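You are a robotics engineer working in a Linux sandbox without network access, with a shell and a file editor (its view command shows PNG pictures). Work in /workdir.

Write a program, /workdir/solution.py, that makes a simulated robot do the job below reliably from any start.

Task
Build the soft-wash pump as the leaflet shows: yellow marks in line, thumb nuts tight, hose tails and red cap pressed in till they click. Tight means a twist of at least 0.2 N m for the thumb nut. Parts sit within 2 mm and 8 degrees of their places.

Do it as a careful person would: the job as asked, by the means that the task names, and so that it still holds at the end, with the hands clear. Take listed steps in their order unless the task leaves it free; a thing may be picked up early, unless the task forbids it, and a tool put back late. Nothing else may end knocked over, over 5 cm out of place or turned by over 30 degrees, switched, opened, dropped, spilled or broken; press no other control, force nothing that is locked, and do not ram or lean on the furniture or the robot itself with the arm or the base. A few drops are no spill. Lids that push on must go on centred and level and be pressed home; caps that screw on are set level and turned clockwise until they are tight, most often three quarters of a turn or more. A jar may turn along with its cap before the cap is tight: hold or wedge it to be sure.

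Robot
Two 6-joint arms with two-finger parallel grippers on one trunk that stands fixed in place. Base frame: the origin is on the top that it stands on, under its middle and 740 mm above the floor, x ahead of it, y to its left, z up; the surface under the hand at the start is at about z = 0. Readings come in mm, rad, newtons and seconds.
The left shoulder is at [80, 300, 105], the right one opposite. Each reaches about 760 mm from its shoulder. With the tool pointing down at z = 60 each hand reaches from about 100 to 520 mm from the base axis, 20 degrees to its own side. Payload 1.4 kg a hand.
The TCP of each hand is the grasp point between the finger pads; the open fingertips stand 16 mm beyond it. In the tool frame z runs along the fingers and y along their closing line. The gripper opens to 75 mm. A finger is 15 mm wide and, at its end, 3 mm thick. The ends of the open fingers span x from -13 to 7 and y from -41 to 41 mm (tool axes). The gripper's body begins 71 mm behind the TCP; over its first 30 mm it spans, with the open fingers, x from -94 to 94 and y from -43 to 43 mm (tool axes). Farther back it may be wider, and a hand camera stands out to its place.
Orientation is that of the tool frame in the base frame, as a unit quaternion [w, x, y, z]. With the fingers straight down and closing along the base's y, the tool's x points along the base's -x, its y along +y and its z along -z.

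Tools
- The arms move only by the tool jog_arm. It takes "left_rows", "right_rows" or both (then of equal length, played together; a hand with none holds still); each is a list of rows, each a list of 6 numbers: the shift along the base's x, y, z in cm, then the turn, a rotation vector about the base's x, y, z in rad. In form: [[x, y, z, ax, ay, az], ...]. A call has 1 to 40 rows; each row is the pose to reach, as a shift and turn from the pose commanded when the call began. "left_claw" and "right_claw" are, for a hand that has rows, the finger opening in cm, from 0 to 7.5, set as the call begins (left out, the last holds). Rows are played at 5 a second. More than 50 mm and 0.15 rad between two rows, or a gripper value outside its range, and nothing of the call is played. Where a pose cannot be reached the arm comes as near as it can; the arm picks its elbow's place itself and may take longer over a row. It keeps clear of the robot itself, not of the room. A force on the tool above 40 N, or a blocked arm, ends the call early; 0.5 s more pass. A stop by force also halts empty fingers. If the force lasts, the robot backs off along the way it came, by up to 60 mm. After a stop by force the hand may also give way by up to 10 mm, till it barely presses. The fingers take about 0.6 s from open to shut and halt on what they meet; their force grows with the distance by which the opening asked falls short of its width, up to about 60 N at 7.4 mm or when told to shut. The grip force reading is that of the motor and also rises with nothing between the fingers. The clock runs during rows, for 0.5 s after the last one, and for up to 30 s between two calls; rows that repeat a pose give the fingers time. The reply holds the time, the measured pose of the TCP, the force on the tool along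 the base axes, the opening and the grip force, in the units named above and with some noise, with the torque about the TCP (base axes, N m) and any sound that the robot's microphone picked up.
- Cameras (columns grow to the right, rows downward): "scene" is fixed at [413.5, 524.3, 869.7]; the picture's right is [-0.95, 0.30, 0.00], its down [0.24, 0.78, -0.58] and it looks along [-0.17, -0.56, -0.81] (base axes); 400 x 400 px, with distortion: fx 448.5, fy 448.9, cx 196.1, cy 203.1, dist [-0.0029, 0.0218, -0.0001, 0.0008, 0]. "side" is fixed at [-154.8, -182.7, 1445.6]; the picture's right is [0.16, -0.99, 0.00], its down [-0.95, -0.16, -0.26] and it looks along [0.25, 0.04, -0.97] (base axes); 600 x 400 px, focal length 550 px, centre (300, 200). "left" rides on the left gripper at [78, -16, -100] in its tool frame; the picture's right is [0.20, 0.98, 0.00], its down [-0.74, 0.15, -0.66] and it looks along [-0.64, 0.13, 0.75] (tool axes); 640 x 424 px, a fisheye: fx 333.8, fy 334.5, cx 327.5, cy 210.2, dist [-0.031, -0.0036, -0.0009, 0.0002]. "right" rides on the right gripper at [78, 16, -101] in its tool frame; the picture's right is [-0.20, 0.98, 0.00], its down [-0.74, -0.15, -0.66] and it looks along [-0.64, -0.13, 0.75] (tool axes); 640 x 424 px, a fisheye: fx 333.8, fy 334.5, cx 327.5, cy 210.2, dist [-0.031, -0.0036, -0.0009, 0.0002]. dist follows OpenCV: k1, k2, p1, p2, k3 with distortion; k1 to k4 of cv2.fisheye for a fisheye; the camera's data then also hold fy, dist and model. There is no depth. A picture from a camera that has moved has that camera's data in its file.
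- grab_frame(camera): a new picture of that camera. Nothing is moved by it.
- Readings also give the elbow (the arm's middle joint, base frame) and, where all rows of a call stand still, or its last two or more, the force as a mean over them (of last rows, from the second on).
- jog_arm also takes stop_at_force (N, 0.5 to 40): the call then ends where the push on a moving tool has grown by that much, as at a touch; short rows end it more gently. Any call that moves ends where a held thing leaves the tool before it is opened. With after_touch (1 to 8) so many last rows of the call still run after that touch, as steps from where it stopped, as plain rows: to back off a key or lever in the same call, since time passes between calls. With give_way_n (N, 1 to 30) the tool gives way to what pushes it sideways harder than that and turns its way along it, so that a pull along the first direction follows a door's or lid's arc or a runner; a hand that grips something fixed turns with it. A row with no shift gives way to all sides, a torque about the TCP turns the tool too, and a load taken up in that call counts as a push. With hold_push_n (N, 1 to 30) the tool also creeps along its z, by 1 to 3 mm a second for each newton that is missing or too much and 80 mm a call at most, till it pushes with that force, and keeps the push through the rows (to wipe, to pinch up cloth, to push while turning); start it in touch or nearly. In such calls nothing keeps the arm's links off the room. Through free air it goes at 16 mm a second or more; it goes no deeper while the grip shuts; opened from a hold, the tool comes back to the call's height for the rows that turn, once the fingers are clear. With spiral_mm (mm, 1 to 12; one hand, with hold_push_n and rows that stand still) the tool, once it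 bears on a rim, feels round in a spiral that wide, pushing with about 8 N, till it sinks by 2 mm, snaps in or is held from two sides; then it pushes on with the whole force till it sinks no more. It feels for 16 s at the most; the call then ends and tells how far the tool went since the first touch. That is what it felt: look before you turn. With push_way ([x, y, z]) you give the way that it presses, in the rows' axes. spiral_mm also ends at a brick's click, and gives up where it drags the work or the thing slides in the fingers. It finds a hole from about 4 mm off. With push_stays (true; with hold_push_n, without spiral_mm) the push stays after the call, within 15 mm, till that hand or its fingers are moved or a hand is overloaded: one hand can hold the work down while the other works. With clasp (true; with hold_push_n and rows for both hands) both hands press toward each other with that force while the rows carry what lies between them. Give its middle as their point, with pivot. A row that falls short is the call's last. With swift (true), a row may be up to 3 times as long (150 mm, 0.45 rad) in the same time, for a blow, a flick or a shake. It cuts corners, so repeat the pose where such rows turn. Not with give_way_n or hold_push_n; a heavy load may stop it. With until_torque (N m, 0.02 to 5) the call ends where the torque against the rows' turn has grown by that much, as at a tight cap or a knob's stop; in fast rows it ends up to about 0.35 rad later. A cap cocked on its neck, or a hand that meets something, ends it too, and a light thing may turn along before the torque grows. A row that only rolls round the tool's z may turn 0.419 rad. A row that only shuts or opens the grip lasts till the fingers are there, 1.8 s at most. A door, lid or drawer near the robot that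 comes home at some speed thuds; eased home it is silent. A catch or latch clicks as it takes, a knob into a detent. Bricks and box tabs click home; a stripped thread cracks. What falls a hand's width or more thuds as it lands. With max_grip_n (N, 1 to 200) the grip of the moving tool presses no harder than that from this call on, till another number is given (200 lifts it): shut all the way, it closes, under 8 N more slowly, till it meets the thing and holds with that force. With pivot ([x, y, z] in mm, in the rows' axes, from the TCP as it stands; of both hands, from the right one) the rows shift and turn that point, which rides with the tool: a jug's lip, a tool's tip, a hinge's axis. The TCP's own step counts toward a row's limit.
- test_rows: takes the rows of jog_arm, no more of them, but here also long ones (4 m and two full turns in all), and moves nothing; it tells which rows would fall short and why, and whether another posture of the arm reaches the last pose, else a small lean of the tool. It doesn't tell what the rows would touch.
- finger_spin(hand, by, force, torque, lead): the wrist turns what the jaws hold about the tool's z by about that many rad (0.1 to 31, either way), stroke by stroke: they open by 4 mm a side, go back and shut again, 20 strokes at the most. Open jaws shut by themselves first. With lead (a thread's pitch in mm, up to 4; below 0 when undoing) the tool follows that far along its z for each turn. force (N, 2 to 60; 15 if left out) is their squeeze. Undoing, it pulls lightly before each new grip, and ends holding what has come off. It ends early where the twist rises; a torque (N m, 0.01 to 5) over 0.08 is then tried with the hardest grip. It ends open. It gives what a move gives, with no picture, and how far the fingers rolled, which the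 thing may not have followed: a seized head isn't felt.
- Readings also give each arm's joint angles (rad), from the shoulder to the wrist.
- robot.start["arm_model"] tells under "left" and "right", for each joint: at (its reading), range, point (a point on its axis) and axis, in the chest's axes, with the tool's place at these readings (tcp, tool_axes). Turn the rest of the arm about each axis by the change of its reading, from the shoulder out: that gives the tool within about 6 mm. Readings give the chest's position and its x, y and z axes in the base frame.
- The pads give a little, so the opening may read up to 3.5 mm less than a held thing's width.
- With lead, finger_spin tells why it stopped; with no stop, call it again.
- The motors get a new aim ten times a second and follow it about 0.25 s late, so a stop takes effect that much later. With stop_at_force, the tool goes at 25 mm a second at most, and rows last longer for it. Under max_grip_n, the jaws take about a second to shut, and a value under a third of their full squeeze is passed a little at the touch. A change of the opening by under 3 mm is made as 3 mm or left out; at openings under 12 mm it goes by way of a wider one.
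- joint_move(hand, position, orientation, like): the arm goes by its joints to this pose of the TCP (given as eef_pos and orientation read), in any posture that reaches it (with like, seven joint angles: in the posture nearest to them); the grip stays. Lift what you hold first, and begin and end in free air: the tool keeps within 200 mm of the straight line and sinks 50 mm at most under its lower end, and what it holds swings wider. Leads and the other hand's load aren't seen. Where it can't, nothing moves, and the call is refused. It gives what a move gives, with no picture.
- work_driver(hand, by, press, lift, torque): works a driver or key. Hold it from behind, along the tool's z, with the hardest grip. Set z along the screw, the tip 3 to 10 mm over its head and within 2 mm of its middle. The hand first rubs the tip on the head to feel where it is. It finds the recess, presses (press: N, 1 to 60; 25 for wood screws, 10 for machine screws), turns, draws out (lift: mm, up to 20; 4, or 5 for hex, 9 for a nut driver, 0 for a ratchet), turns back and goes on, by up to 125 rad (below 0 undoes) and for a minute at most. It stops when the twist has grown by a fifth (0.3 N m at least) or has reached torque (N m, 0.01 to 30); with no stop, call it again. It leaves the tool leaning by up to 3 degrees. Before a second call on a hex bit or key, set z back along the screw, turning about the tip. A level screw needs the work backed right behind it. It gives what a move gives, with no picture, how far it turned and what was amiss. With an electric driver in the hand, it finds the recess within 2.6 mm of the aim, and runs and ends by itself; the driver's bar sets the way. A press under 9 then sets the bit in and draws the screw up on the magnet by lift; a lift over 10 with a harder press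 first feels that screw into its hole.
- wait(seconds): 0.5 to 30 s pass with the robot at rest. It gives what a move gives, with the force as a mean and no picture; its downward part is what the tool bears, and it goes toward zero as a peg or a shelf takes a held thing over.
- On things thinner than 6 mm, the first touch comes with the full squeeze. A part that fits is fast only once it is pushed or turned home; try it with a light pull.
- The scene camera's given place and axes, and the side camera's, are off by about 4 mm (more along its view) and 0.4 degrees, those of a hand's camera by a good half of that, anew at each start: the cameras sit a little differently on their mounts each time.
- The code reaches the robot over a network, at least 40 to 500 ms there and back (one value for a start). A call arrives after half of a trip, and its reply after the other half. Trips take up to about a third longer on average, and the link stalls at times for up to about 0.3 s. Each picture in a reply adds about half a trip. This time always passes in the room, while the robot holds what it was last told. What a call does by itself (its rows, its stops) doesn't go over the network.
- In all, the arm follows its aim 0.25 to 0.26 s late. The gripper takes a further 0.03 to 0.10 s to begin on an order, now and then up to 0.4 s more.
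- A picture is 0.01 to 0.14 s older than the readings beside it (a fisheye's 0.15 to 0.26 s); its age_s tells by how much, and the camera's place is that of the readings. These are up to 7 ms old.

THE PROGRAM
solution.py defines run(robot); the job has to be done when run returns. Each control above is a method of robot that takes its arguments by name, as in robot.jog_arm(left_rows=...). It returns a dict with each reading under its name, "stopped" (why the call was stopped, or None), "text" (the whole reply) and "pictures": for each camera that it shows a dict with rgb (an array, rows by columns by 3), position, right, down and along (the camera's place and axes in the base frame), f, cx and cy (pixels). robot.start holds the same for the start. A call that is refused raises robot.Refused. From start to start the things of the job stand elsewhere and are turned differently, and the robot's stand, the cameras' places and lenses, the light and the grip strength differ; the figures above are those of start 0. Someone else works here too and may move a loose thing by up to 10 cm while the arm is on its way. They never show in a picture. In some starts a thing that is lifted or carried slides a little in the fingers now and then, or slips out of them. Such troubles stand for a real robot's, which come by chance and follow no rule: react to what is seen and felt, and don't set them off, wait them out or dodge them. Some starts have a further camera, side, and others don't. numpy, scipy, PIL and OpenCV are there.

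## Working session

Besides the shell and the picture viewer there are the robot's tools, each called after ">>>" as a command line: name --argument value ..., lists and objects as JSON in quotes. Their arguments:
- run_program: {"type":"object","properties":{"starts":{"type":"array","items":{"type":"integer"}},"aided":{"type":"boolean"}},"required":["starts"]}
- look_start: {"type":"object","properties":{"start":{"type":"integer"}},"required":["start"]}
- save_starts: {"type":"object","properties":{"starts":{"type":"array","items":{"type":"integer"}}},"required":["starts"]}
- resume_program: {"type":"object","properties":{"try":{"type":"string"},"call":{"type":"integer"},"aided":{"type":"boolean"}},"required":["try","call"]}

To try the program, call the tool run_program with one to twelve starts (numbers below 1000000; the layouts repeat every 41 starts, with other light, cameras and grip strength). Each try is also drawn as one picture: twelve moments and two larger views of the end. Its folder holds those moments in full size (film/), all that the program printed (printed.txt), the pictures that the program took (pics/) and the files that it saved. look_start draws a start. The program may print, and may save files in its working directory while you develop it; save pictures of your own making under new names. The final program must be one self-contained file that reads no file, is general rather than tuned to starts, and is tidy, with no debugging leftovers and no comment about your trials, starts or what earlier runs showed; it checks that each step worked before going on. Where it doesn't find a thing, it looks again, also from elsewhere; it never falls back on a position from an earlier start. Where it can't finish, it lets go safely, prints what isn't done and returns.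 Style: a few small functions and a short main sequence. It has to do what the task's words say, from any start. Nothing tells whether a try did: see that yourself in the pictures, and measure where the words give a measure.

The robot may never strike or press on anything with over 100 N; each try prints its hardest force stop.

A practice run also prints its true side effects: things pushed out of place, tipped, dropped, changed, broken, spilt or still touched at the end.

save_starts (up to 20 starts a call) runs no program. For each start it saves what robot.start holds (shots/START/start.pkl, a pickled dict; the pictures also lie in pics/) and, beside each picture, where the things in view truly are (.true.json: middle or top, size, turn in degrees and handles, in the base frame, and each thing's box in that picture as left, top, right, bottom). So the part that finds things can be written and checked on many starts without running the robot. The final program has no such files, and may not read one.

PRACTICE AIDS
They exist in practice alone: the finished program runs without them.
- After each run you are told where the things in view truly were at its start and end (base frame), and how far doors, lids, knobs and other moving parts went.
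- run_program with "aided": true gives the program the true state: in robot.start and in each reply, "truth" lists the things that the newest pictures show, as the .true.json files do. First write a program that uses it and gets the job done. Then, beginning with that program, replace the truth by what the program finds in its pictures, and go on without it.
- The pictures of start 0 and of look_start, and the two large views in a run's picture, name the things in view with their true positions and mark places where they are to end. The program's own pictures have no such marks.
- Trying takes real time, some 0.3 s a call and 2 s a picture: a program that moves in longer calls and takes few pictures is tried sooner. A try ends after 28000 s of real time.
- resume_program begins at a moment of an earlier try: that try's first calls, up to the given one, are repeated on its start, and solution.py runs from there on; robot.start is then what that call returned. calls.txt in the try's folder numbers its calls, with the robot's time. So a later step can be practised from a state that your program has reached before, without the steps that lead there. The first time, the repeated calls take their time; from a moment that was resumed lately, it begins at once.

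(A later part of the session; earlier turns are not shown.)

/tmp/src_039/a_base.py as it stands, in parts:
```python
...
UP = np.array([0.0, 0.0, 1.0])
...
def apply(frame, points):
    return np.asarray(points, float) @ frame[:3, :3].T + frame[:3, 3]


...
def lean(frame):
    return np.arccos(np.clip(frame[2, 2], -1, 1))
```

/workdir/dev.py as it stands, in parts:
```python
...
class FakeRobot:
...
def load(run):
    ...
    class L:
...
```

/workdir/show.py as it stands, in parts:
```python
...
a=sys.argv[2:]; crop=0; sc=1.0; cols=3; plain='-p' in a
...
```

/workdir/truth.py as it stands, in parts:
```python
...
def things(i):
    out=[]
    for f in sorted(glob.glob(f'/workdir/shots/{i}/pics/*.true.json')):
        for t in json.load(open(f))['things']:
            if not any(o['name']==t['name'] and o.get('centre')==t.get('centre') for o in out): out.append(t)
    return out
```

>>> run_program --starts '[282,278,281,285,284,245,249,258,263,247,250,268]'

```text
start 282: the program ran to its end; ended at 2979 s after 1195 calls; force stops 0; side effects: none; picture: runs/040_start282/film.png
truly, at the start (base frame, mm): cam bearing middle [87.0, -20.0, 6.0], turned 16.0 degrees; drive housing middle [187.0, 580.0, 10.0], turned -103.0 degrees; diaphragm plate middle [130.0, 159.0, 8.0], turned 173.0 degrees; diaphragm piston middle [400.0, 125.0, 8.0], turned 131.0 degrees; inlet valve middle [213.0, 46.0, 8.0], turned -59.0 degrees; diaphragm piston middle [136.0, 45.0, 8.0], turned 6.0 degrees; inlet valve middle [198.0, -73.0, 8.0], turned 134.0 degrees; diaphragm piston middle [301.0, 104.0, 8.0], turned -81.0 degrees; inlet valve middle [471.0, -55.0, 8.0], turned 18.0 degrees; valve plate middle [325.0, 343.0, 15.0], turned -94.0 degrees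; outlet valve middle [413.0, -81.0, 8.0], turned 1.0 degrees; pump cover middle [412.0, 533.0, 22.0], turned 7.0 degrees; thumb nut middle [222.0, -165.0, 13.0], turned 21.0 degrees; thumb nut middle [287.0, -213.0, 13.0], turned 24.0 degrees; thumb nut middle [38.0, 100.0, 13.0], turned -110.0 degrees; hose tail middle [423.0, 196.0, 8.0], turned 138.0 degrees
truly, at the end (base frame, mm): cam bearing middle [305.0, 185.0, 108.0], turned -72.0 degrees; drive housing middle [304.0, 185.0, 112.0], turned 149.0 degrees; diaphragm plate middle [304.0, 185.0, 130.0], turned 149.0 degrees; diaphragm piston middle [279.0, 187.0, 127.0], turned -161.0 degrees; inlet valve middle [316.0, 164.0, 150.0], turned -47.0 degrees; diaphragm piston middle [317.0, 207.0, 127.0], turned 87.0 degrees; inlet valve middle [317.0, 207.0, 148.0], turned -136.0 degrees; diaphragm piston middle [317.0, 164.0, 134.0], turned -75.0 degrees; inlet valve middle [279.0, 187.0, 148.0], turned 29.0 degrees; valve plate middle [304.0, 185.0, 141.0], turned -91.0 degrees; outlet valve middle [304.0, 186.0, 158.0], turned 22.0 degrees; pump cover middle [304.0, 185.0, 168.0], turned -91.0 degrees; thumb nut middle [284.0, 223.0, 180.0], turned 100.0 degrees; thumb nut middle [348.0, 184.0, 180.0], turned -131.0 degrees; thumb nut middle [283.0, 148.0, 180.0], turned 146.0 degrees; hose tail middle [324.0, 217.0, 186.0], turned 104.0 degrees
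Trying again: the bearing is not where it was
Trying again: the piston lies otherwise than was thought
Trying again: the piston lies otherwise than was thought
The pump is built.

start 278: the program ran to its end; ended at 2764 s after 1118 calls; force stops 0; side effects: none; picture: runs/040_start278/film.png
truly, at the start (base frame, mm): cam bearing middle [245.0, -372.0, 6.0], turned 37.0 degrees; drive housing middle [153.0, -88.0, 10.0], turned 95.0 degrees; diaphragm plate middle [194.0, 327.0, 8.0], turned 177.0 degrees; diaphragm piston middle [142.0, -217.0, 8.0], turned 59.0 degrees; inlet valve middle [77.0, 49.0, 8.0], turned 159.0 degrees; diaphragm piston middle [382.0, 162.0, 8.0], turned 10.0 degrees; inlet valve middle [231.0, -315.0, 8.0], turned 33.0 degrees; diaphragm piston middle [489.0, -278.0, 8.0], turned 139.0 degrees; valve plate middle [291.0, 190.0, 15.0], turned -172.0 degrees; outlet valve middle [433.0, 143.0, 8.0], turned -15.0 degrees; pump cover middle [398.0, 393.0, 22.0], turned -10.0 degrees; thumb nut middle [360.0, -53.0, 13.0], turned 75.0 degrees; thumb nut middle [2.0, -127.0, 13.0], turned -89.0 degrees; thumb nut middle [420.0, -92.0, 13.0], turned 81.0 degrees; hose tail middle [276.0, -299.0, 8.0], turned -70.0 degrees; hose tail middle [432.0, -213.0, 8.0], turned 121.0 degrees
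truly, at the end (base frame, mm): cam bearing middle [305.0, 35.0, 108.0], turned -172.0 degrees; drive housing middle [305.0, 36.0, 112.0], turned 29.0 degrees; diaphragm plate middle [305.0, 36.0, 130.0], turned 149.0 degrees; diaphragm piston middle [318.0, 58.0, 127.0], turned -20.0 degrees; inlet valve middle [317.0, 14.0, 148.0], turned -135.0 degrees; diaphragm piston middle [317.0, 15.0, 127.0], turned -25.0 degrees; inlet valve middle [280.0, 37.0, 148.0], turned 93.0 degrees; diaphragm piston middle [280.0, 37.0, 127.0], turned -142.0 degrees; valve plate middle [305.0, 36.0, 141.0], turned 149.0 degrees; outlet valve middle [305.0, 36.0, 158.0], turned -36.0 degrees; pump cover middle [305.0, 36.0, 168.0], turned -91.0 degrees; thumb nut middle [348.0, 34.0, 180.0], turned -4.0 degrees; thumb nut middle [283.0, -2.0, 180.0], turned 143.0 degrees; thumb nut middle [284.0, 73.0, 180.0], turned 133.0 degrees; hose tail middle [323.0, 3.0, 186.0], turned -108.0 degrees; hose tail middle [324.0, 67.0, 186.0], turned 115.0 degrees
Trying again: the bearing is not where it was
The pump is built.

start 281: the program ran to its end; ended at 3023 s after 1270 calls; force stops 0; side effects: none; picture: runs/040_start281/film.png
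truly, at the start (base frame, mm): cam bearing middle [225.0, -12.0, 6.0], turned -66.0 degrees; drive housing middle [177.0, 128.0, 10.0], turned 7.0 degrees; diaphragm plate middle [326.0, 492.0, 8.0], turned 84.0 degrees; diaphragm piston middle [218.0, -116.0, 8.0], turned 23.0 degrees; inlet valve middle [170.0, 250.0, 8.0], turned -168.0 degrees; diaphragm piston middle [345.0, -241.0, 8.0], turned -76.0 degrees; inlet valve middle [268.0, 174.0, 8.0], turned 60.0 degrees; diaphragm piston middle [479.0, 45.0, 8.0], turned 120.0 degrees; inlet valve middle [466.0, -247.0, 8.0], turned -154.0 degrees; valve plate middle [312.0, 296.0, 15.0], turned -99.0 degrees; outlet valve middle [122.0, -42.0, 8.0], turned 120.0 degrees; pump cover middle [478.0, 508.0, 22.0], turned -128.0 degrees; thumb nut middle [547.0, -142.0, 13.0], turned 127.0 degrees; thumb nut middle [122.0, -184.0, 13.0], turned -61.0 degrees; thumb nut middle [461.0, -19.0, 13.0], turned -128.0 degrees; hose tail middle [256.0, -197.0, 8.0], turned -90.0 degrees
truly, at the end (base frame, mm): cam bearing middle [355.0, 135.0, 108.0], turned -69.0 degrees; drive housing middle [354.0, 136.0, 112.0], turned 29.0 degrees; diaphragm plate middle [354.0, 136.0, 130.0], turned 29.0 degrees; inlet valve middle [329.0, 137.0, 148.0], turned -176.0 degrees; inlet valve middle [366.0, 114.0, 148.0], turned 32.0 degrees; diaphragm piston middle [329.0, 137.0, 127.0], turned 88.0 degrees; valve plate middle [354.0, 136.0, 141.0], turned -91.0 degrees; pump cover middle [354.0, 136.0, 168.0], turned -91.0 degrees; thumb nut middle [398.0, 134.0, 180.0], turned 151.0 degrees; thumb nut middle [334.0, 173.0, 180.0], turned 171.0 degrees; thumb nut middle [333.0, 98.0, 180.0], turned 132.0 degrees; hose tail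 middle [372.0, 103.0, 186.0], turned -108.0 degrees; hose tail middle [374.0, 167.0, 186.0], turned 140.0 degrees; pressure cap middle [354.0, 136.0, 194.0], turned -166.0 degrees; pump motor middle [355.0, 135.0, 90.0], turned -91.0 degrees
Trying again: the plate is not where it was
Trying again: the inlet did not go in
Trying again: the nut is not where it was
The pump is built.

start 285: the program ran to its end; ended at 2782 s after 1112 calls; force stops 0; side effects: none; picture: runs/040_start285/film.png
truly, at the start (base frame, mm): cam bearing middle [477.0, 136.0, 6.0], turned 112.0 degrees; drive housing middle [199.0, 248.0, 10.0], turned -178.0 degrees; diaphragm plate middle [215.0, 468.0, 8.0], turned -32.0 degrees; diaphragm piston middle [460.0, 194.0, 8.0], turned 77.0 degrees; inlet valve middle [312.0, 95.0, 8.0], turned 75.0 degrees; diaphragm piston middle [280.0, 318.0, 8.0], turned 120.0 degrees; inlet valve middle [612.0, -80.0, 8.0], turned -102.0 degrees; diaphragm piston middle [223.0, -201.0, 8.0], turned 14.0 degrees; inlet valve middle [487.0, -42.0, 8.0], turned -75.0 degrees; valve plate middle [432.0, 367.0, 15.0], turned -41.0 degrees; outlet valve middle [465.0, 8.0, 8.0], turned -169.0 degrees; pump cover middle [481.0, 536.0, 22.0], turned 9.0 degrees; thumb nut middle [226.0, -136.0, 13.0], turned -108.0 degrees; thumb nut middle [253.0, 103.0, 13.0], turned 76.0 degrees; thumb nut middle [151.0, 72.0, 13.0], turned -129.0 degrees; hose tail middle [201.0, 3.0, 8.0], turned -16.0 degrees
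truly, at the end (base frame, mm): cam bearing middle [355.0, 185.0, 108.0], turned 37.0 degrees; drive housing middle [355.0, 186.0, 112.0], turned 149.0 degrees; diaphragm plate middle [354.0, 185.0, 130.0], turned -91.0 degrees; valve plate middle [355.0, 185.0, 141.0], turned -91.0 degrees; pump cover middle [356.0, 185.0, 168.0], turned -91.0 degrees; thumb nut middle [334.0, 223.0, 180.0], turned 52.0 degrees; thumb nut middle [398.0, 184.0, 180.0], turned 97.0 degrees; thumb nut middle [333.0, 148.0, 180.0], turned 151.0 degrees; hose tail middle [373.0, 153.0, 186.0], turned -118.0 degrees; hose tail middle [375.0, 217.0, 186.0], turned 138.0 degrees; pressure cap middle [356.0, 185.0, 194.0], turned -116.0 degrees; pump motor middle [355.0, 185.0, 90.0], turned -91.0 degrees
The pump is built.

start 284: the program ran to its end; ended at 2749 s after 1159 calls; force stops 0; side effects: none; picture: runs/040_start284/film.png
truly, at the start (base frame, mm): cam bearing middle [157.0, 222.0, 6.0], turned -89.0 degrees; drive housing middle [276.0, 244.0, 10.0], turned -88.0 degrees; diaphragm plate middle [338.0, 465.0, 8.0], turned -99.0 degrees; diaphragm piston middle [474.0, 162.0, 8.0], turned 72.0 degrees; inlet valve middle [497.0, -131.0, 8.0], turned 1.0 degrees; diaphragm piston middle [490.0, -8.0, 8.0], turned -168.0 degrees; inlet valve middle [175.0, 72.0, 8.0], turned 169.0 degrees; diaphragm piston middle [192.0, -14.0, 8.0], turned -105.0 degrees; inlet valve middle [128.0, 62.0, 8.0], turned -56.0 degrees; valve plate middle [410.0, 249.0, 15.0], turned -95.0 degrees; outlet valve middle [206.0, -194.0, 8.0], turned 109.0 degrees; pump cover middle [485.0, 407.0, 22.0], turned 3.0 degrees; thumb nut middle [301.0, -279.0, 13.0],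 turned -32.0 degrees; thumb nut middle [482.0, -90.0, 13.0], turned -178.0 degrees; thumb nut middle [447.0, 45.0, 13.0], turned -72.0 degrees; hose tail middle [177.0, 120.0, 8.0], turned 20.0 degrees
truly, at the end (base frame, mm): cam bearing middle [355.0, 85.0, 108.0], turned 58.0 degrees; drive housing middle [355.0, 86.0, 112.0], turned -91.0 degrees; diaphragm plate middle [355.0, 86.0, 130.0], turned 149.0 degrees; diaphragm piston middle [366.0, 64.0, 127.0], turned 52.0 degrees; inlet valve middle [367.0, 108.0, 148.0], turned 33.0 degrees; diaphragm piston middle [330.0, 87.0, 127.0], turned 169.0 degrees; inlet valve middle [330.0, 87.0, 148.0], turned -145.0 degrees; diaphragm piston middle [367.0, 108.0, 127.0], turned -124.0 degrees; inlet valve middle [366.0, 64.0, 148.0], turned -15.0 degrees; valve plate middle [355.0, 86.0, 141.0], turned -91.0 degrees; pump cover middle [355.0, 86.0, 168.0], turned -91.0 degrees; thumb nut middle [334.0, 123.0, 180.0], turned 132.0 degrees; thumb nut middle [333.0, 48.0, 180.0], turned 129.0 degrees; thumb nut middle [398.0, 84.0, 180.0], turned -13.0 degrees; hose tail middle [373.0, 53.0, 186.0], turned -110.0 degrees; hose tail middle [374.0, 117.0, 186.0], turned 164.0 degrees
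The pump is built.

start 245: the program ran to its end; ended at 2609 s after 1084 calls; force stops 0; side effects: none; picture: runs/040_start245/film.png
truly, at the start (base frame, mm): cam bearing middle [199.0, -23.0, 6.0], turned 73.0 degrees; drive housing middle [215.0, 349.0, 10.0], turned -169.0 degrees; diaphragm plate middle [378.0, 529.0, 8.0], turned -5.0 degrees; diaphragm piston middle [261.0, 127.0, 8.0], turned 23.0 degrees; inlet valve middle [428.0, -189.0, 8.0], turned 55.0 degrees; diaphragm piston middle [452.0, -149.0, 8.0], turned 68.0 degrees; inlet valve middle [442.0, 103.0, 8.0], turned -12.0 degrees; diaphragm piston middle [489.0, 157.0, 8.0], turned -117.0 degrees; inlet valve middle [403.0, 95.0, 8.0], turned 75.0 degrees; valve plate middle [419.0, 337.0, 15.0], turned 175.0 degrees; outlet valve middle [186.0, 96.0, 8.0], turned 42.0 degrees; pump cover middle [583.0, 504.0, 22.0], turned -92.0 degrees; thumb nut middle [75.0, 87.0, 13.0], turned 138.0 degrees; thumb nut middle [128.0, -16.0, 13.0], turned -157.0 degrees; thumb nut middle [211.0, 216.0, 13.0], turned 111.0 degrees; hose tail middle [520.0, -82.0, 8.0], turned 172.0 degrees
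truly, at the end (base frame, mm): cam bearing middle [355.0, 185.0, 108.0], turned 81.0 degrees; drive housing middle [355.0, 185.0, 112.0], turned -91.0 degrees; diaphragm plate middle [354.0, 186.0, 130.0], turned -91.0 degrees; diaphragm piston middle [367.0, 207.0, 127.0], turned 71.0 degrees; inlet valve middle [367.0, 207.0, 148.0], turned 117.0 degrees; diaphragm piston middle [366.0, 164.0, 127.0], turned 79.0 degrees; inlet valve middle [366.0, 164.0, 148.0], turned -32.0 degrees; diaphragm piston middle [329.0, 187.0, 127.0], turned -70.0 degrees; inlet valve middle [329.0, 187.0, 148.0], turned 24.0 degrees; valve plate middle [354.0, 186.0, 141.0], turned 149.0 degrees; outlet valve middle [354.0, 186.0, 158.0], turned 78.0 degrees; pump cover middle [356.0, 185.0, 168.0], turned -91.0 degrees; thumb nut middle [333.0, 148.0, 180.0], turned 83.0 degrees; thumb nut middle [398.0, 184.0, 180.0], turned 101.0 degrees; thumb nut middle [334.0, 223.0, 180.0], turned 97.0 degrees; hose tail middle [375.0, 217.0, 186.0], turned 100.0 degrees
The pump is built.

start 249: the program ran to its end; ended at 2789 s after 1127 calls; force stops 0; side effects: none; picture: runs/040_start249/film.png
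truly, at the start (base frame, mm): cam bearing middle [292.0, -264.0, 6.0], turned 74.0 degrees; drive housing middle [138.0, 172.0, 10.0], turned -17.0 degrees; diaphragm plate middle [322.0, 451.0, 8.0], turned 81.0 degrees; diaphragm piston middle [410.0, -6.0, 8.0], turned -125.0 degrees; inlet valve middle [472.0, -126.0, 8.0], turned -131.0 degrees; diaphragm piston middle [145.0, -73.0, 8.0], turned -31.0 degrees; inlet valve middle [370.0, -308.0, 8.0], turned -7.0 degrees; diaphragm piston middle [249.0, 121.0, 8.0], turned 163.0 degrees; inlet valve middle [452.0, -21.0, 8.0], turned -102.0 degrees; valve plate middle [308.0, 248.0, 15.0], turned 100.0 degrees; outlet valve middle [93.0, -119.0, 8.0], turned -86.0 degrees; pump cover middle [546.0, 473.0, 22.0], turned 35.0 degrees; thumb nut middle [254.0, -141.0, 13.0], turned 107.0 degrees; thumb nut middle [455.0, 79.0, 13.0], turned -14.0 degrees; thumb nut middle [85.0, 8.0, 13.0], turned 137.0 degrees; hose tail middle [250.0, -32.0, 8.0], turned -145.0 degrees
truly, at the end (base frame, mm): cam bearing middle [355.0, 85.0, 108.0], turned 45.0 degrees; drive housing middle [355.0, 86.0, 112.0], turned -91.0 degrees; diaphragm plate middle [355.0, 86.0, 130.0], turned 29.0 degrees; inlet valve middle [330.0, 87.0, 150.0], turned -120.0 degrees; diaphragm piston middle [368.0, 108.0, 127.0], turned 58.0 degrees; inlet valve middle [368.0, 108.0, 148.0], turned 43.0 degrees; diaphragm piston middle [367.0, 64.0, 127.0], turned -162.0 degrees; inlet valve middle [367.0, 64.0, 148.0], turned -163.0 degrees; valve plate middle [355.0, 86.0, 141.0], turned 29.0 degrees; pump cover middle [355.0, 86.0, 168.0], turned -91.0 degrees; thumb nut middle [334.0, 123.0, 180.0], turned 174.0 degrees; thumb nut middle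 [333.0, 48.0, 180.0], turned 145.0 degrees; thumb nut middle [398.0, 84.0, 180.0], turned 174.0 degrees; hose tail middle [374.0, 117.0, 186.0], turned 126.0 degrees; hose tail middle [373.0, 53.0, 186.0], turned -112.0 degrees; pressure cap middle [355.0, 86.0, 194.0], turned -92.0 degrees
The pump is built.

start 258: the program ran to its end; ended at 3818 s after 1403 calls; force stops 0; side effects: none; picture: runs/040_start258/film.png
truly, at the start (base frame, mm): cam bearing middle [435.0, -180.0, 6.0], turned 10.0 degrees; drive housing middle [227.0, 269.0, 10.0], turned -14.0 degrees; diaphragm plate middle [265.0, 496.0, 8.0], turned 119.0 degrees; diaphragm piston middle [173.0, -33.0, 8.0], turned -58.0 degrees; inlet valve middle [462.0, 176.0, 8.0], turned 174.0 degrees; diaphragm piston middle [506.0, -130.0, 8.0], turned -139.0 degrees; inlet valve middle [487.0, -81.0, 8.0], turned 58.0 degrees; diaphragm piston middle [180.0, -150.0, 8.0], turned 15.0 degrees; inlet valve middle [229.0, -89.0, 8.0], turned -45.0 degrees; valve plate middle [412.0, 346.0, 15.0], turned -85.0 degrees; outlet valve middle [247.0, 179.0, 8.0], turned 91.0 degrees; pump cover middle [493.0, 500.0, 22.0], turned -66.0 degrees; thumb nut middle [539.0, -84.0, 13.0], turned 160.0 degrees; thumb nut middle [464.0, 243.0, 13.0], turned 8.0 degrees; thumb nut middle [217.0, 130.0, 13.0], turned 34.0 degrees; hose tail middle [365.0, 42.0, 25.0], turned -81.0 degrees
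truly, at the end (base frame, mm): cam bearing middle [355.0, 185.0, 108.0], turned 1.0 degrees; drive housing middle [355.0, 186.0, 112.0], turned 29.0 degrees; diaphragm plate middle [355.0, 186.0, 130.0], turned 29.0 degrees; diaphragm piston middle [368.0, 208.0, 127.0], turned 24.0 degrees; diaphragm piston middle [367.0, 164.0, 127.0], turned 73.0 degrees; valve plate middle [355.0, 186.0, 141.0], turned -91.0 degrees; pump cover middle [355.0, 186.0, 168.0], turned -91.0 degrees; thumb nut middle [333.0, 148.0, 180.0], turned 148.0 degrees; thumb nut middle [334.0, 223.0, 180.0], turned 41.0 degrees; thumb nut middle [398.0, 184.0, 180.0], turned 101.0 degrees; hose tail middle [374.0, 217.0, 186.0], turned -68.0 degrees; hose tail middle [372.0, 153.0, 186.0], turned 160.0 degrees; pressure cap middle [355.0, 186.0, 194.0], turned 32.0 degrees; pump motor middle [355.0, 185.0, 90.0], turned -91.0 degrees
Trying again: the inlet was missed
Trying again: the inlet was missed
Trying again: the inlet lies otherwise than was thought
Trying again: the inlet lies otherwise than was thought
Trying again: the nut is not where it was
Trying again: the tail was missed
Trying again: the tail is not where it was
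The pump is built.

start 263: the program ran to its end; ended at 2623 s after 1102 calls; force stops 0; side effects: none; picture: runs/040_start263/film.png
truly, at the start (base frame, mm): cam bearing middle [168.0, 56.0, 6.0], turned -60.0 degrees; drive housing middle [218.0, 370.0, 10.0], turned -31.0 degrees; diaphragm plate middle [194.0, 570.0, 8.0], turned -5.0 degrees; diaphragm piston middle [452.0, -183.0, 8.0], turned -134.0 degrees; inlet valve middle [411.0, -227.0, 8.0], turned -51.0 degrees; diaphragm piston middle [213.0, 251.0, 8.0], turned 16.0 degrees; diaphragm piston middle [217.0, 211.0, 8.0], turned 55.0 degrees; valve plate middle [443.0, 337.0, 15.0], turned -87.0 degrees; outlet valve middle [444.0, 208.0, 8.0], turned 9.0 degrees; pump cover middle [433.0, 487.0, 22.0], turned -89.0 degrees; thumb nut middle [217.0, -146.0, 13.0], turned -39.0 degrees; thumb nut middle [270.0, -5.0, 13.0], turned -110.0 degrees; thumb nut middle [498.0, -201.0, 13.0], turned -79.0 degrees; hose tail middle [333.0, -154.0, 8.0], turned -96.0 degrees; hose tail middle [398.0, 91.0, 8.0], turned 136.0 degrees; pressure cap middle [233.0, -84.0, 12.0], turned -52.0 degrees
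truly, at the end (base frame, mm): cam bearing middle [355.0, 185.0, 108.0], turned -76.0 degrees; drive housing middle [354.0, 185.0, 112.0], turned -91.0 degrees; diaphragm plate middle [355.0, 186.0, 130.0], turned -91.0 degrees; diaphragm piston middle [366.0, 164.0, 127.0], turned 15.0 degrees; valve plate middle [355.0, 186.0, 141.0], turned -91.0 degrees; pump cover middle [355.0, 186.0, 168.0], turned -91.0 degrees; thumb nut middle [334.0, 223.0, 180.0], turned 176.0 degrees; thumb nut middle [333.0, 148.0, 180.0], turned -159.0 degrees; thumb nut middle [398.0, 184.0, 180.0], turned -173.0 degrees; hose tail middle [373.0, 153.0, 186.0], turned -117.0 degrees; hose tail middle [374.0, 217.0, 186.0], turned 163.0 degrees; pressure cap middle [355.0, 186.0, 194.0], turned -10.0 degrees; pump motor middle [355.0, 185.0, 90.0], turned -91.0 degrees
The pump is built.

start 247: the program ran to its end; ended at 2944 s after 1134 calls; force stops 0; side effects: none; picture: runs/040_start247/film.png
truly, at the start (base frame, mm): cam bearing middle [179.0, -392.0, 6.0], turned 105.0 degrees; drive housing middle [186.0, -170.0, 10.0], turned 59.0 degrees; diaphragm plate middle [162.0, 4.0, 8.0], turned 24.0 degrees; diaphragm piston middle [445.0, -261.0, 8.0], turned -123.0 degrees; inlet valve middle [247.0, -514.0, 8.0], turned 147.0 degrees; diaphragm piston middle [484.0, -247.0, 8.0], turned -161.0 degrees; inlet valve middle [348.0, -555.0, 8.0], turned 116.0 degrees; diaphragm piston middle [481.0, -471.0, 8.0], turned 136.0 degrees; inlet valve middle [483.0, -303.0, 8.0], turned -160.0 degrees; valve plate middle [378.0, -47.0, 15.0], turned -85.0 degrees; outlet valve middle [197.0, -301.0, 8.0], turned -145.0 degrees; pump cover middle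 [513.0, 192.0, 22.0], turned -58.0 degrees; thumb nut middle [541.0, -476.0, 13.0], turned -109.0 degrees; thumb nut middle [105.0, -449.0, 13.0], turned 34.0 degrees; thumb nut middle [491.0, -562.0, 13.0], turned -87.0 degrees; hose tail middle [549.0, -566.0, 8.0], turned 41.0 degrees
truly, at the end (base frame, mm): cam bearing middle [355.0, -215.0, 108.0], turned -128.0 degrees; drive housing middle [354.0, -214.0, 112.0], turned 29.0 degrees; diaphragm plate middle [354.0, -215.0, 130.0], turned -91.0 degrees; diaphragm piston middle [367.0, -194.0, 127.0], turned -149.0 degrees; inlet valve middle [367.0, -194.0, 148.0], turned -133.0 degrees; diaphragm piston middle [329.0, -214.0, 127.0], turned 176.0 degrees; inlet valve middle [329.0, -214.0, 148.0], turned 176.0 degrees; diaphragm piston middle [366.0, -237.0, 127.0], turned 132.0 degrees; inlet valve middle [366.0, -237.0, 148.0], turned 152.0 degrees; valve plate middle [354.0, -215.0, 141.0], turned -91.0 degrees; outlet valve middle [354.0, -215.0, 158.0], turned -76.0 degrees; pump cover middle [354.0, -215.0, 168.0], turned -91.0 degrees; thumb nut middle [333.0, -252.0, 180.0], turned 141.0 degrees; thumb nut middle [334.0, -177.0, 180.0], turned 163.0 degrees; thumb nut middle [398.0, -216.0, 180.0], turned -172.0 degrees; hose tail middle [372.0, -247.0, 186.0], turned -76.0 degrees
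The pump is built.

start 250: the program ran to its end; ended at 2752 s after 1144 calls; force stops 0; side effects: none; picture: runs/040_start250/film.png
truly, at the start (base frame, mm): cam bearing middle [243.0, 98.0, 6.0], turned -16.0 degrees; drive housing middle [197.0, 423.0, 10.0], turned 74.0 degrees; diaphragm plate middle [375.0, 534.0, 8.0], turned 111.0 degrees; diaphragm piston middle [472.0, 50.0, 8.0], turned -144.0 degrees; inlet valve middle [306.0, 92.0, 8.0], turned 155.0 degrees; diaphragm piston middle [143.0, 223.0, 8.0], turned 22.0 degrees; inlet valve middle [228.0, -142.0, 8.0], turned 132.0 degrees; diaphragm piston middle [252.0, 272.0, 8.0], turned 180.0 degrees; inlet valve middle [183.0, 83.0, 8.0], turned 35.0 degrees; valve plate middle [360.0, 381.0, 15.0], turned -103.0 degrees; outlet valve middle [343.0, -183.0, 8.0], turned -44.0 degrees; pump cover middle [601.0, 462.0, 22.0], turned 92.0 degrees; thumb nut middle [497.0, -125.0, 13.0], turned -162.0 degrees; thumb nut middle [166.0, 173.0, 13.0], turned 41.0 degrees; thumb nut middle [102.0, 115.0, 13.0], turned -70.0 degrees; hose tail middle [465.0, 116.0, 8.0], turned -128.0 degrees
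truly, at the end (base frame, mm): cam bearing middle [355.0, 185.0, 108.0], turned -38.0 degrees; drive housing middle [354.0, 185.0, 112.0], turned -91.0 degrees; diaphragm plate middle [355.0, 186.0, 130.0], turned 29.0 degrees; diaphragm piston middle [368.0, 208.0, 127.0], turned -114.0 degrees; inlet valve middle [368.0, 208.0, 148.0], turned -145.0 degrees; diaphragm piston middle [366.0, 164.0, 127.0], turned -50.0 degrees; inlet valve middle [330.0, 187.0, 148.0], turned -179.0 degrees; diaphragm piston middle [330.0, 187.0, 127.0], turned 147.0 degrees; inlet valve middle [367.0, 164.0, 148.0], turned 55.0 degrees; valve plate middle [355.0, 186.0, 141.0], turned -91.0 degrees; outlet valve middle [355.0, 186.0, 158.0], turned -7.0 degrees; pump cover middle [355.0, 186.0, 168.0], turned -91.0 degrees; thumb nut middle [398.0, 184.0, 180.0], turned -176.0 degrees; thumb nut middle [333.0, 148.0, 180.0], turned 76.0 degrees; thumb nut middle [334.0, 223.0, 180.0], turned 138.0 degrees; hose tail middle [373.0, 153.0, 186.0], turned -58.0 degrees
Trying again: the tail was missed
Trying again: the tail was missed
The pump is built.

start 268: the program ran to its end; ended at 2750 s after 1136 calls; force stops 0; side effects: none; picture: runs/040_start268/film.png
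truly, at the start (base frame, mm): cam bearing middle [110.0, 59.0, 6.0], turned -108.0 degrees; drive housing middle [239.0, 263.0, 10.0], turned -143.0 degrees; diaphragm plate middle [186.0, 474.0, 8.0], turned -4.0 degrees; diaphragm piston middle [443.0, -3.0, 8.0], turned -46.0 degrees; inlet valve middle [51.0, -58.0, 8.0], turned 84.0 degrees; diaphragm piston middle [253.0, 46.0, 8.0], turned -1.0 degrees; inlet valve middle [475.0, -117.0, 8.0], turned -62.0 degrees; diaphragm piston middle [186.0, 5.0, 8.0], turned 117.0 degrees; inlet valve middle [443.0, 77.0, 8.0], turned -34.0 degrees; valve plate middle [442.0, 244.0, 15.0], turned -97.0 degrees; outlet valve middle [457.0, 142.0, 8.0], turned -93.0 degrees; pump cover middle [422.0, 410.0, 22.0], turned 29.0 degrees; thumb nut middle [174.0, -245.0, 13.0], turned -179.0 degrees; thumb nut middle [190.0, -85.0, 13.0], turned 14.0 degrees; thumb nut middle [235.0, 95.0, 13.0], turned 68.0 degrees; hose tail middle [248.0, -177.0, 8.0], turned 34.0 degrees
truly, at the end (base frame, mm): cam bearing middle [355.0, 85.0, 108.0], turned -138.0 degrees; drive housing middle [355.0, 86.0, 112.0], turned 149.0 degrees; diaphragm plate middle [355.0, 86.0, 130.0], turned -91.0 degrees; diaphragm piston middle [367.0, 64.0, 127.0], turned -109.0 degrees; inlet valve middle [330.0, 87.0, 148.0], turned -94.0 degrees; diaphragm piston middle [368.0, 108.0, 127.0], turned -20.0 degrees; inlet valve middle [368.0, 108.0, 148.0], turned -49.0 degrees; diaphragm piston middle [330.0, 87.0, 127.0], turned 154.0 degrees; inlet valve middle [367.0, 64.0, 148.0], turned 113.0 degrees; valve plate middle [355.0, 86.0, 141.0], turned -91.0 degrees; outlet valve middle [355.0, 86.0, 158.0], turned -75.0 degrees; pump cover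 middle [355.0, 85.0, 168.0], turned -91.0 degrees; thumb nut middle [398.0, 84.0, 180.0], turned 171.0 degrees; thumb nut middle [334.0, 123.0, 180.0], turned 33.0 degrees; thumb nut middle [333.0, 48.0, 180.0], turned 104.0 degrees; hose tail middle [373.0, 53.0, 186.0], turned -94.0 degrees
Trying again: the inlet was missed
The pump is built.
```

```bash
cd /workdir; python3 - <<'E'
import json,glob,numpy as np
for s in sorted(glob.glob('/workdir/shots/*'),key=lambda s:int(s.split('/')[-1])):
    n=int(s.split('/')[-1]); things={}
    for f in glob.glob(s+'/pics/*.true.json'):
        t=json.load(open(f)); t=t if isinstance(t,list) else t.get('things',t)
        for x in t: things[(x['name'],tuple(np.round(x.get('centre',x.get('top')))))]=x
    out=[]
    for (name,c),x in things.items():
        t=x.get('tilt',0); usual=90 if 'nut' in name else 98 if 'tail' in name else 0
        if abs(t-usual)>4: out.append('%s %d,%d,%d t%d'%(name,*c,t))
    if out: print(n,out)
E
for r in 282 249; do echo == $r; grep "piston" runs/040_start$r/notes.txt | grep "FOUND\|PLAN\|INSPECT\|guesses\|SEATED\|TROUBLE" | sed 's/  */ /g' | cut -c1-150 | grep -A100 "FOUND piston" | grep -v "guesses tail"; done
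```

```text
3 ['diaphragm piston 410,-6,8 t180']
12 ['hose tail 365,42,25 t0']
19 ['inlet valve 315,8,8 t180', 'inlet valve 293,-9,8 t90']
31 ['thumb nut 407,-359,11 t71']
36 ['diaphragm piston 301,104,8 t180']
== 282
c109 FOUND piston [131.7 46.6 7.8] 0.00 0.66 0.95
c109 guesses piston 0 e0.77 f0.91 a295 =1.63; piston 180 e0.79 f0.96 a302 =1.59; piston 90 e0.65 f0.95 a285 =1.41;
c109 FOUND piston [297.9 106.2 7.8] 0.00 0.77 0.91
c109 guesses piston 0 e0.67 f0.96 a307 =1.55; piston 180 e0.68 f0.96 a278 =1.41; piston 90 e0.56 f0.93 a284 =1.30;
c109 FOUND piston [396.7 127.9 7.8] 0.00 0.67 0.96
c109 guesses piston 90 e0.42 f0.21 a-2 =-0.20; piston 90 e0.41 f0.19 a-1 =-0.21; piston 90 e0.39 f0.20 a-6 =-0.25;
c109 guesses piston 90 e0.51 f0.23 a-7 =-0.11; piston 90 e0.51 f0.21 a-8 =-0.14; piston 90 e0.46 f0.20 a-7 =-0.20;
c251 PLAN piston left [131.7 46.6 7.8] None
c257 guesses piston 0 e0.73 f0.98 a310 =1.63; piston 0 e0.75 f0.98 a309 =1.63; piston 180 e0.60 f0.96 a292 =1.35;
c257 #70 INSPECT piston piston [ 1.5 1.3 -0.1] 0.00 0.73 0.98
c286 #79 SEATED piston -0.0/0.51 2.4/0.53 7.9/0.52 9.5/0.45 80
c287 #80 SEATED piston -0.3/0.82 -0.2/0.79 8.2/0.34 9.1/0.31 61
c288 PLAN piston right [297.9 106.2 7.8] None
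c294 guesses piston 180 e0.73 f0.59 a129 =1.32; piston 0 e0.71 f0.56 a104 =1.20; piston 0 e0.69 f0.57 a102 =1.19;
c294 #81 INSPECT piston piston [-0.4 -2.7 0. ] 180.01 0.73 0.59
c297 guesses piston 180 e0.74 f0.73 a192 =1.47; piston 0 e0.72 f0.72 a169 =1.45; piston 0 e0.72 f0.72 a170 =1.43;
c297 #82 INSPECT piston piston [-0.6 -2.3 0. ] 180.01 0.74 0.73
c297 TROUBLE the piston lies otherwise than was thought
c299 PLAN piston left [297.3 103.9 7.8] None
c305 guesses piston 0 e0.75 f0.96 a274 =1.63; piston 180 e0.76 f0.96 a267 =1.56; piston 180 e0.73 f0.96 a270 =1.51;
c305 #83 INSPECT piston piston [-2.8 4.5 -0. ] 180.01 0.75 0.96
c308 guesses piston 0 e0.79 f0.97 a263 =1.64; piston 180 e0.77 f0.98 a271 =1.59; piston 180 e0.75 f0.98 a267 =1.54;
c308 #84 INSPECT piston piston [-2.5 3.8 -0. ] 180.01 0.79 0.97
c308 TROUBLE the piston lies otherwise than was thought
c311 PLAN piston left [294.7 107.8 7.8] None
c316 guesses piston 0 e0.85 f1.00 a291 =1.75; piston 0 e0.87 f1.00 a286 =1.74; piston 180 e0.56 f1.00 a273 =1.32;
c316 #85 INSPECT piston piston [ 4.7 -0.9 -2. ] 0.00 0.85 1.00
c355 #96 SEATED piston -0.5/0.51 2.5/0.36 6.8/0.44 9.9/0.52 102
c356 #97 SEATED piston -0.4/0.31 3.3/0.32 6.4/0.21 11.1/0.28 78
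c361 #98 SEATED piston -0.2/0.36 2.4/0.39 5.1/0.34 10.9/0.38 79
c365 #99 SEATED piston 0.3/0.70 3.3/0.20 7.0/0.35 7.7/0.46 61
c366 PLAN piston left [396.7 127.9 7.8] None
c372 guesses piston 0 e0.86 f0.96 a301 =1.76; piston 0 e0.82 f0.95 a288 =1.67; piston 180 e0.69 f0.95 a280 =1.44;
c372 #100 INSPECT piston piston [ 0.4 1.1 -1.6] 0.00 0.86 0.96
c409 #110 SEATED piston -0.3/0.54 1.6/0.50 5.0/0.38 10.1/0.37 61
c410 #111 SEATED piston 0.3/0.84 0.4/0.84 4.4/0.43 10.4/0.37 61
== 249
c113 FOUND piston [139.9 -73. 7.8] 0.00 0.60 0.96
c113 guesses piston 0 e0.78 f0.99 a302 =1.66; piston 180 e0.71 f0.98 a271 =1.43; piston 90 e0.50 f0.85 a276 =1.24;
c113 FOUND piston [244.5 121. 7.8] 0.00 0.78 0.99
c113 guesses piston 0 e0.77 f0.89 a263 =1.59; piston 180 e0.76 f0.98 a283 =1.56; piston 90 e0.67 f0.91 a262 =1.41;
c113 FOUND piston [405.4 -7.3 7.8] 0.00 0.77 0.89
c113 guesses piston 90 e0.38 f0.25 a25 =0.03; piston 90 e0.36 f0.26 a21 =-0.01; piston 90 e0.41 f0.22 a19 =-0.02;
c113 guesses piston 90 e0.48 f0.22 a-17 =-0.25; piston 90 e0.33 f0.24 a-16 =-0.36; piston 0 e0.33 f0.21 a-24 =-0.37;
c236 PLAN piston left [139.9 -73. 7.8] None
c242 guesses piston 0 e0.77 f0.99 a314 =1.67; piston 0 e0.78 f0.99 a315 =1.66; piston 90 e0.64 f0.98 a301 =1.41;
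c242 #64 INSPECT piston piston [ 1.6 -1.2 2. ] 0.00 0.77 0.99
c271 #73 SEATED piston -0.2/0.77 1.6/0.47 5.2/0.34 8.3/0.24 61
c272 PLAN piston left [244.5 121. 7.8] None
c278 guesses piston 0 e0.88 f0.99 a315 =1.76; piston 0 e0.84 f0.99 a316 =1.74; piston 180 e0.72 f0.94 a295 =1.47;
c278 #74 INSPECT piston piston [ 1.5 -0.3 0. ] 0.00 0.88 0.99
c305 #83 SEATED piston 0.3/0.70 3.4/0.41 6.1/0.40 9.5/0.54 61
c306 PLAN piston left [405.4 -7.3 7.8] None
c312 guesses piston 0 e0.67 f0.92 a281 =1.52; piston 0 e0.67 f0.92 a284 =1.51; piston 180 e0.70 f0.97 a301 =1.50;
c312 #84 INSPECT piston piston [-1.3 -1.5 -0.3] 0.00 0.67 0.92
c345 #94 SEATED piston -0.5/0.79 2.1/0.47 5.7/0.53 9.2/0.31 61
```

```bash
cd /workdir && python3 show.py 040_start282 81-89 96-99 100 110 111 -c 110 -s 2.2 -n 8 -p; cp v/a.png v/b.png; python3 show.py 040_start249 84-94 74 75 77 82 83 -c 110 -s 2.2 -n 8 -p; python3 -c "
import cv2,numpy as np
cv2.imwrite('v/a.png',np.vstack([cv2.imread('v/b.png'),cv2.imread('v/a.png')]))"
```

```text
(no output)
```

View /workdir/v/a.png

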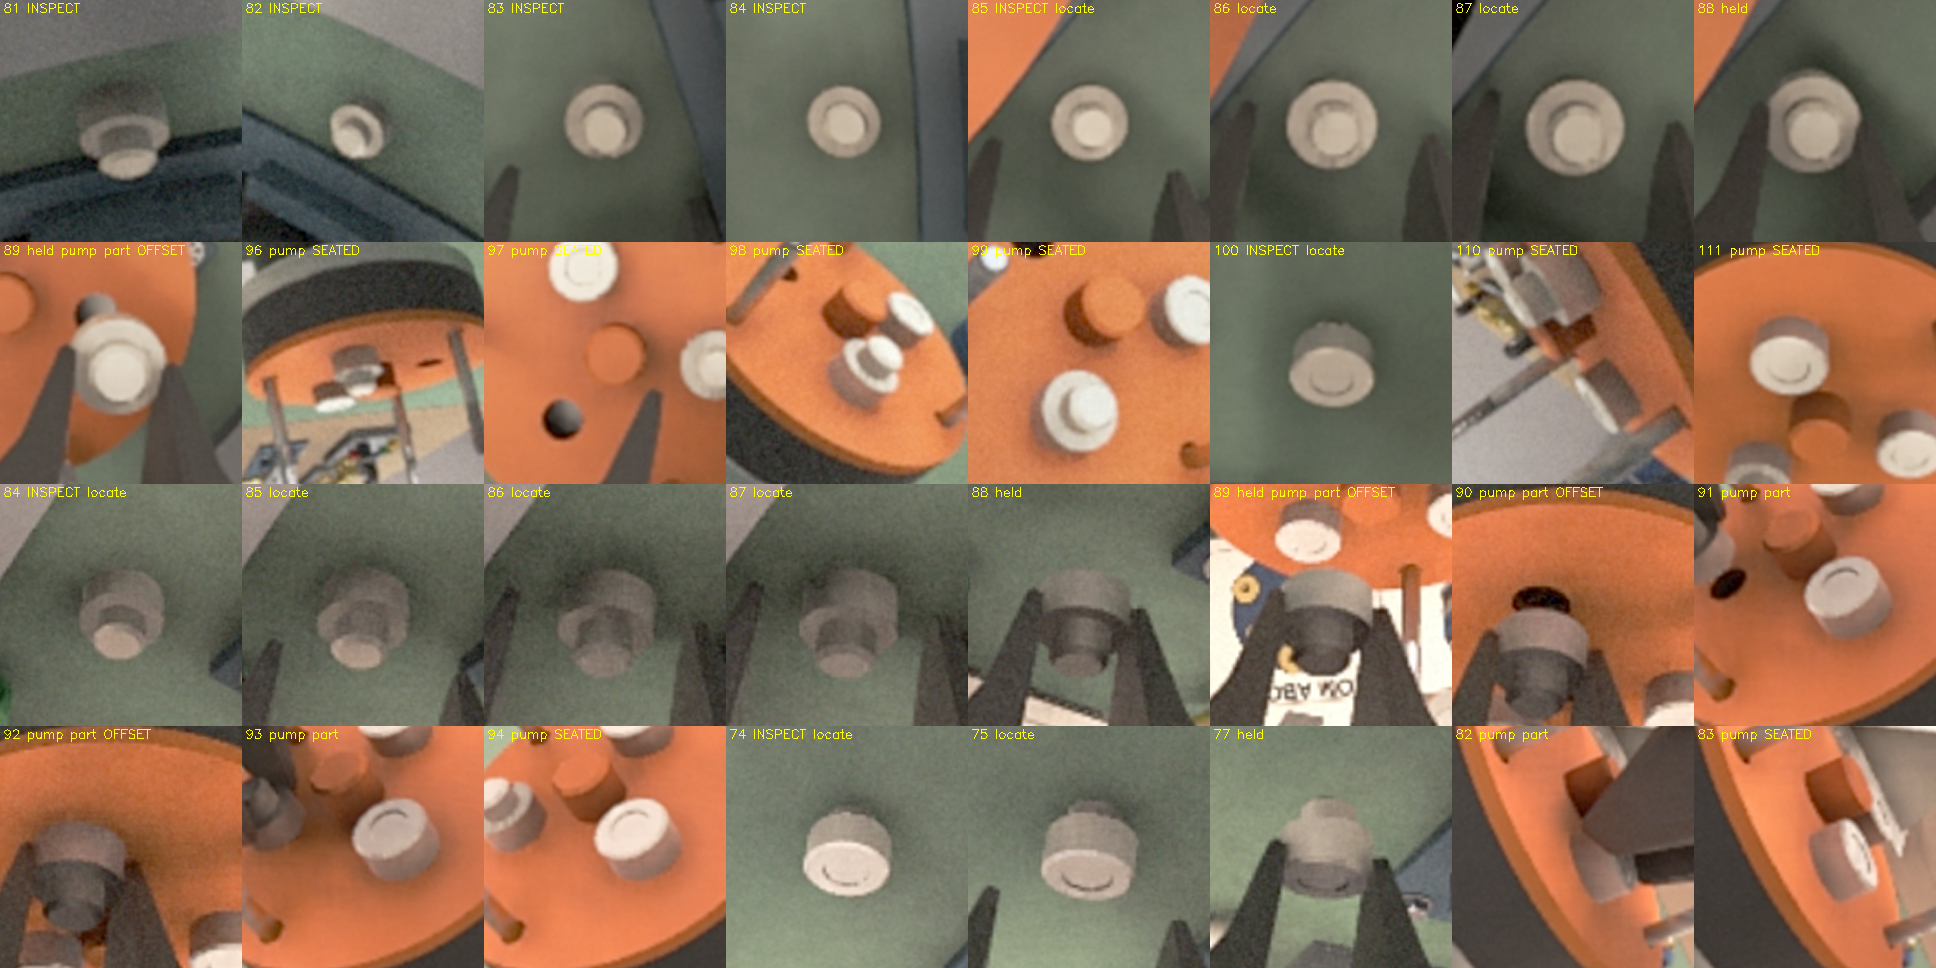

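```bash
cd /workdir && ls runs | grep -c . ; cat > q23.py <<'E'
# gather close-up shots of pistons and valves, with the true pose class
from dev import *
import re
FL={3:[('piston',410,-6)],36:[('piston',301,104)],19:[('inlet',315,8),('inlet',293,-9)]}
out=[]
for d in sorted(glob.glob('runs/03[3-9]_*')+glob.glob('runs/040_*')):
    try: arms,L=load(d.split('/')[-1])
    except Exception as e: continue
    lay=int(d.split('start')[1])%41
    LOG=pickle.load(open(d+'/log.pkl','rb'))[1]
    for n,e in enumerate(LOG):
        t=[t for t in e['text'] if t.startswith('INSPECT')]
        if not t or t[0].split()[1] not in('piston','inlet','outlet') or 'fits' not in e: continue
        body,frame=e['fits'][0]; kind=t[0].split()[1]
        if body[0][0]!=kind: continue
        mid=apply(frame,UP*8)
        odd=[k for k in FL.get(lay,[]) if k[0]==kind and np.hypot(mid[0]-k[1],mid[1]-k[2])<18]
        s=L[n]
        out.append(dict(run=d[5:],n=n,kind=kind,frame=frame,odd=odd,text=t[0],share=float(t[0].split()[-2]),fill=float(t[0].split()[-1])))
pickle.dump(out,open('/tmp/insp.pkl','wb'))
print(len(out)); 
for o in out:
    if o['odd'] or lean(o['frame'])>0.3: print(o['run'],o['n'],o['odd'],round(57.3*lean(o['frame'])),o['text'])
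E
python3 q23.py
```

```text
128
452
034_start126 90 [('piston', 410, -6)] 180 INSPECT piston piston [-1.5  0.7  0. ] 114.60 0.71 0.46
034_start126 91 [('piston', 410, -6)] 180 INSPECT piston piston [-0.  -0.5  0.9] 0.00 0.75 0.34
034_start126 96 [('piston', 410, -6)] 180 INSPECT piston piston [1.2 0.7 0. ] 114.60 0.78 0.44
034_start126 97 [('piston', 410, -6)] 180 INSPECT piston piston [ 0.1 -0.9  1. ] 0.00 0.80 0.35
034_start126 102 [('piston', 410, -6)] 0 INSPECT piston piston [ 0.6 -0.2 -3.8] 0.00 0.67 0.47
036_start167 82 [('piston', 410, -6)] 180 INSPECT piston piston [-0.4  1.2  0. ] 180.01 0.74 0.97
036_start167 83 [('piston', 410, -6)] 180 INSPECT piston piston [-1.2 -0.7  1.2] 0.00 0.75 0.96
036_start167 103 [] 90 INSPECT piston piston [ -2.8 -15.7  -2. ] 90.26 0.08 0.00
036_start167 123 [] 90 INSPECT piston piston [-1.  -0.3  0. ] 6.38 0.66 0.99
036_start167 127 [] 90 INSPECT piston piston [-0.9 -0.8 -0. ] 1.22 0.84 1.00
036_start167 131 [] 90 INSPECT piston piston [-0.7  3.1 -0.2] 0.80 0.85 1.00
036_start174 106 [] 90 INSPECT inlet inlet [-15.2 -15.   -0.3] 90.01 0.23 0.00
038_start224 130 [('inlet', 293, -9)] 90 INSPECT inlet inlet [ 3.8 -2.7 -0.3] 90.01 0.71 0.81
038_start224 131 [('inlet', 293, -9)] 90 INSPECT inlet inlet [-1.7 -0.8  0.2] 5.10 0.75 0.81
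038_start224 135 [] 90 INSPECT inlet inlet [-1.9  1.1  0. ] 0.03 0.86 0.61
038_start225 116 [] 90 INSPECT inlet inlet [-13.4 -14.8  -0.3] 90.01 0.09 0.00
038_start232 127 [] 90 INSPECT inlet inlet [-12.2 -15.    0.3] 91.01 0.32 0.00
039_start244 136 [] 90 INSPECT inlet inlet [15.1 12.5  0. ] 82.21 0.36 0.18
039_start244 140 [] 90 INSPECT inlet inlet [11.5 10.1  0. ] 10.51 0.45 0.25
039_start244 144 [] 90 INSPECT inlet inlet [-0.9  1.9 -0.1] 1.45 0.60 0.31
039_start265 135 [('inlet', 315, 8)] 180 INSPECT inlet inlet [ 1.6  2.1 -0.1] 0.00 0.61 0.65
039_start265 139 [] 90 INSPECT inlet inlet [-0.1  2.5  0.6] 0.18 0.76 0.88
039_start265 165 [('inlet', 293, -9)] 90 INSPECT inlet inlet [ 1.3  0.3 -1.6] 0.96 0.74 0.90
039_start265 170 [] 90 INSPECT inlet inlet [-0.9 -2.1  0.3] 1.04 0.86 0.77
040_start249 84 [('piston', 410, -6)] 0 INSPECT piston piston [-1.3 -1.5 -0.3] 0.00 0.67 0.92
040_start258 145 [] 90 INSPECT inlet inlet [-7.1 -9.   3.8] 90.66 0.48 0.53
040_start258 146 [] 90 INSPECT inlet inlet [  1.6 -11.    3.8] 89.93 0.41 0.48
040_start258 147 [] 90 INSPECT inlet inlet [-0.7 -2.4 -0. ] 85.21 0.65 0.79
040_start258 148 [] 90 INSPECT inlet inlet [-0.2 -2.2 -0. ] 87.84 0.63 0.80
040_start258 149 [] 90 INSPECT inlet inlet [1.8 3.3 1.1] 1.05 0.85 0.78
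040_start282 81 [('piston', 301, 104)] 180 INSPECT piston piston [-0.4 -2.7  0. ] 180.01 0.73 0.59
040_start282 82 [('piston', 301, 104)] 180 INSPECT piston piston [-0.6 -2.3  0. ] 180.01 0.74 0.73
040_start282 83 [('piston', 301, 104)] 0 INSPECT piston piston [-2.8  4.5 -0. ] 180.01 0.75 0.96
040_start282 84 [('piston', 301, 104)] 0 INSPECT piston piston [-2.5  3.8 -0. ] 180.01 0.79 0.97
040_start282 85 [('piston', 301, 104)] 0 INSPECT piston piston [ 4.7 -0.9 -2. ] 0.00 0.85 1.00
```

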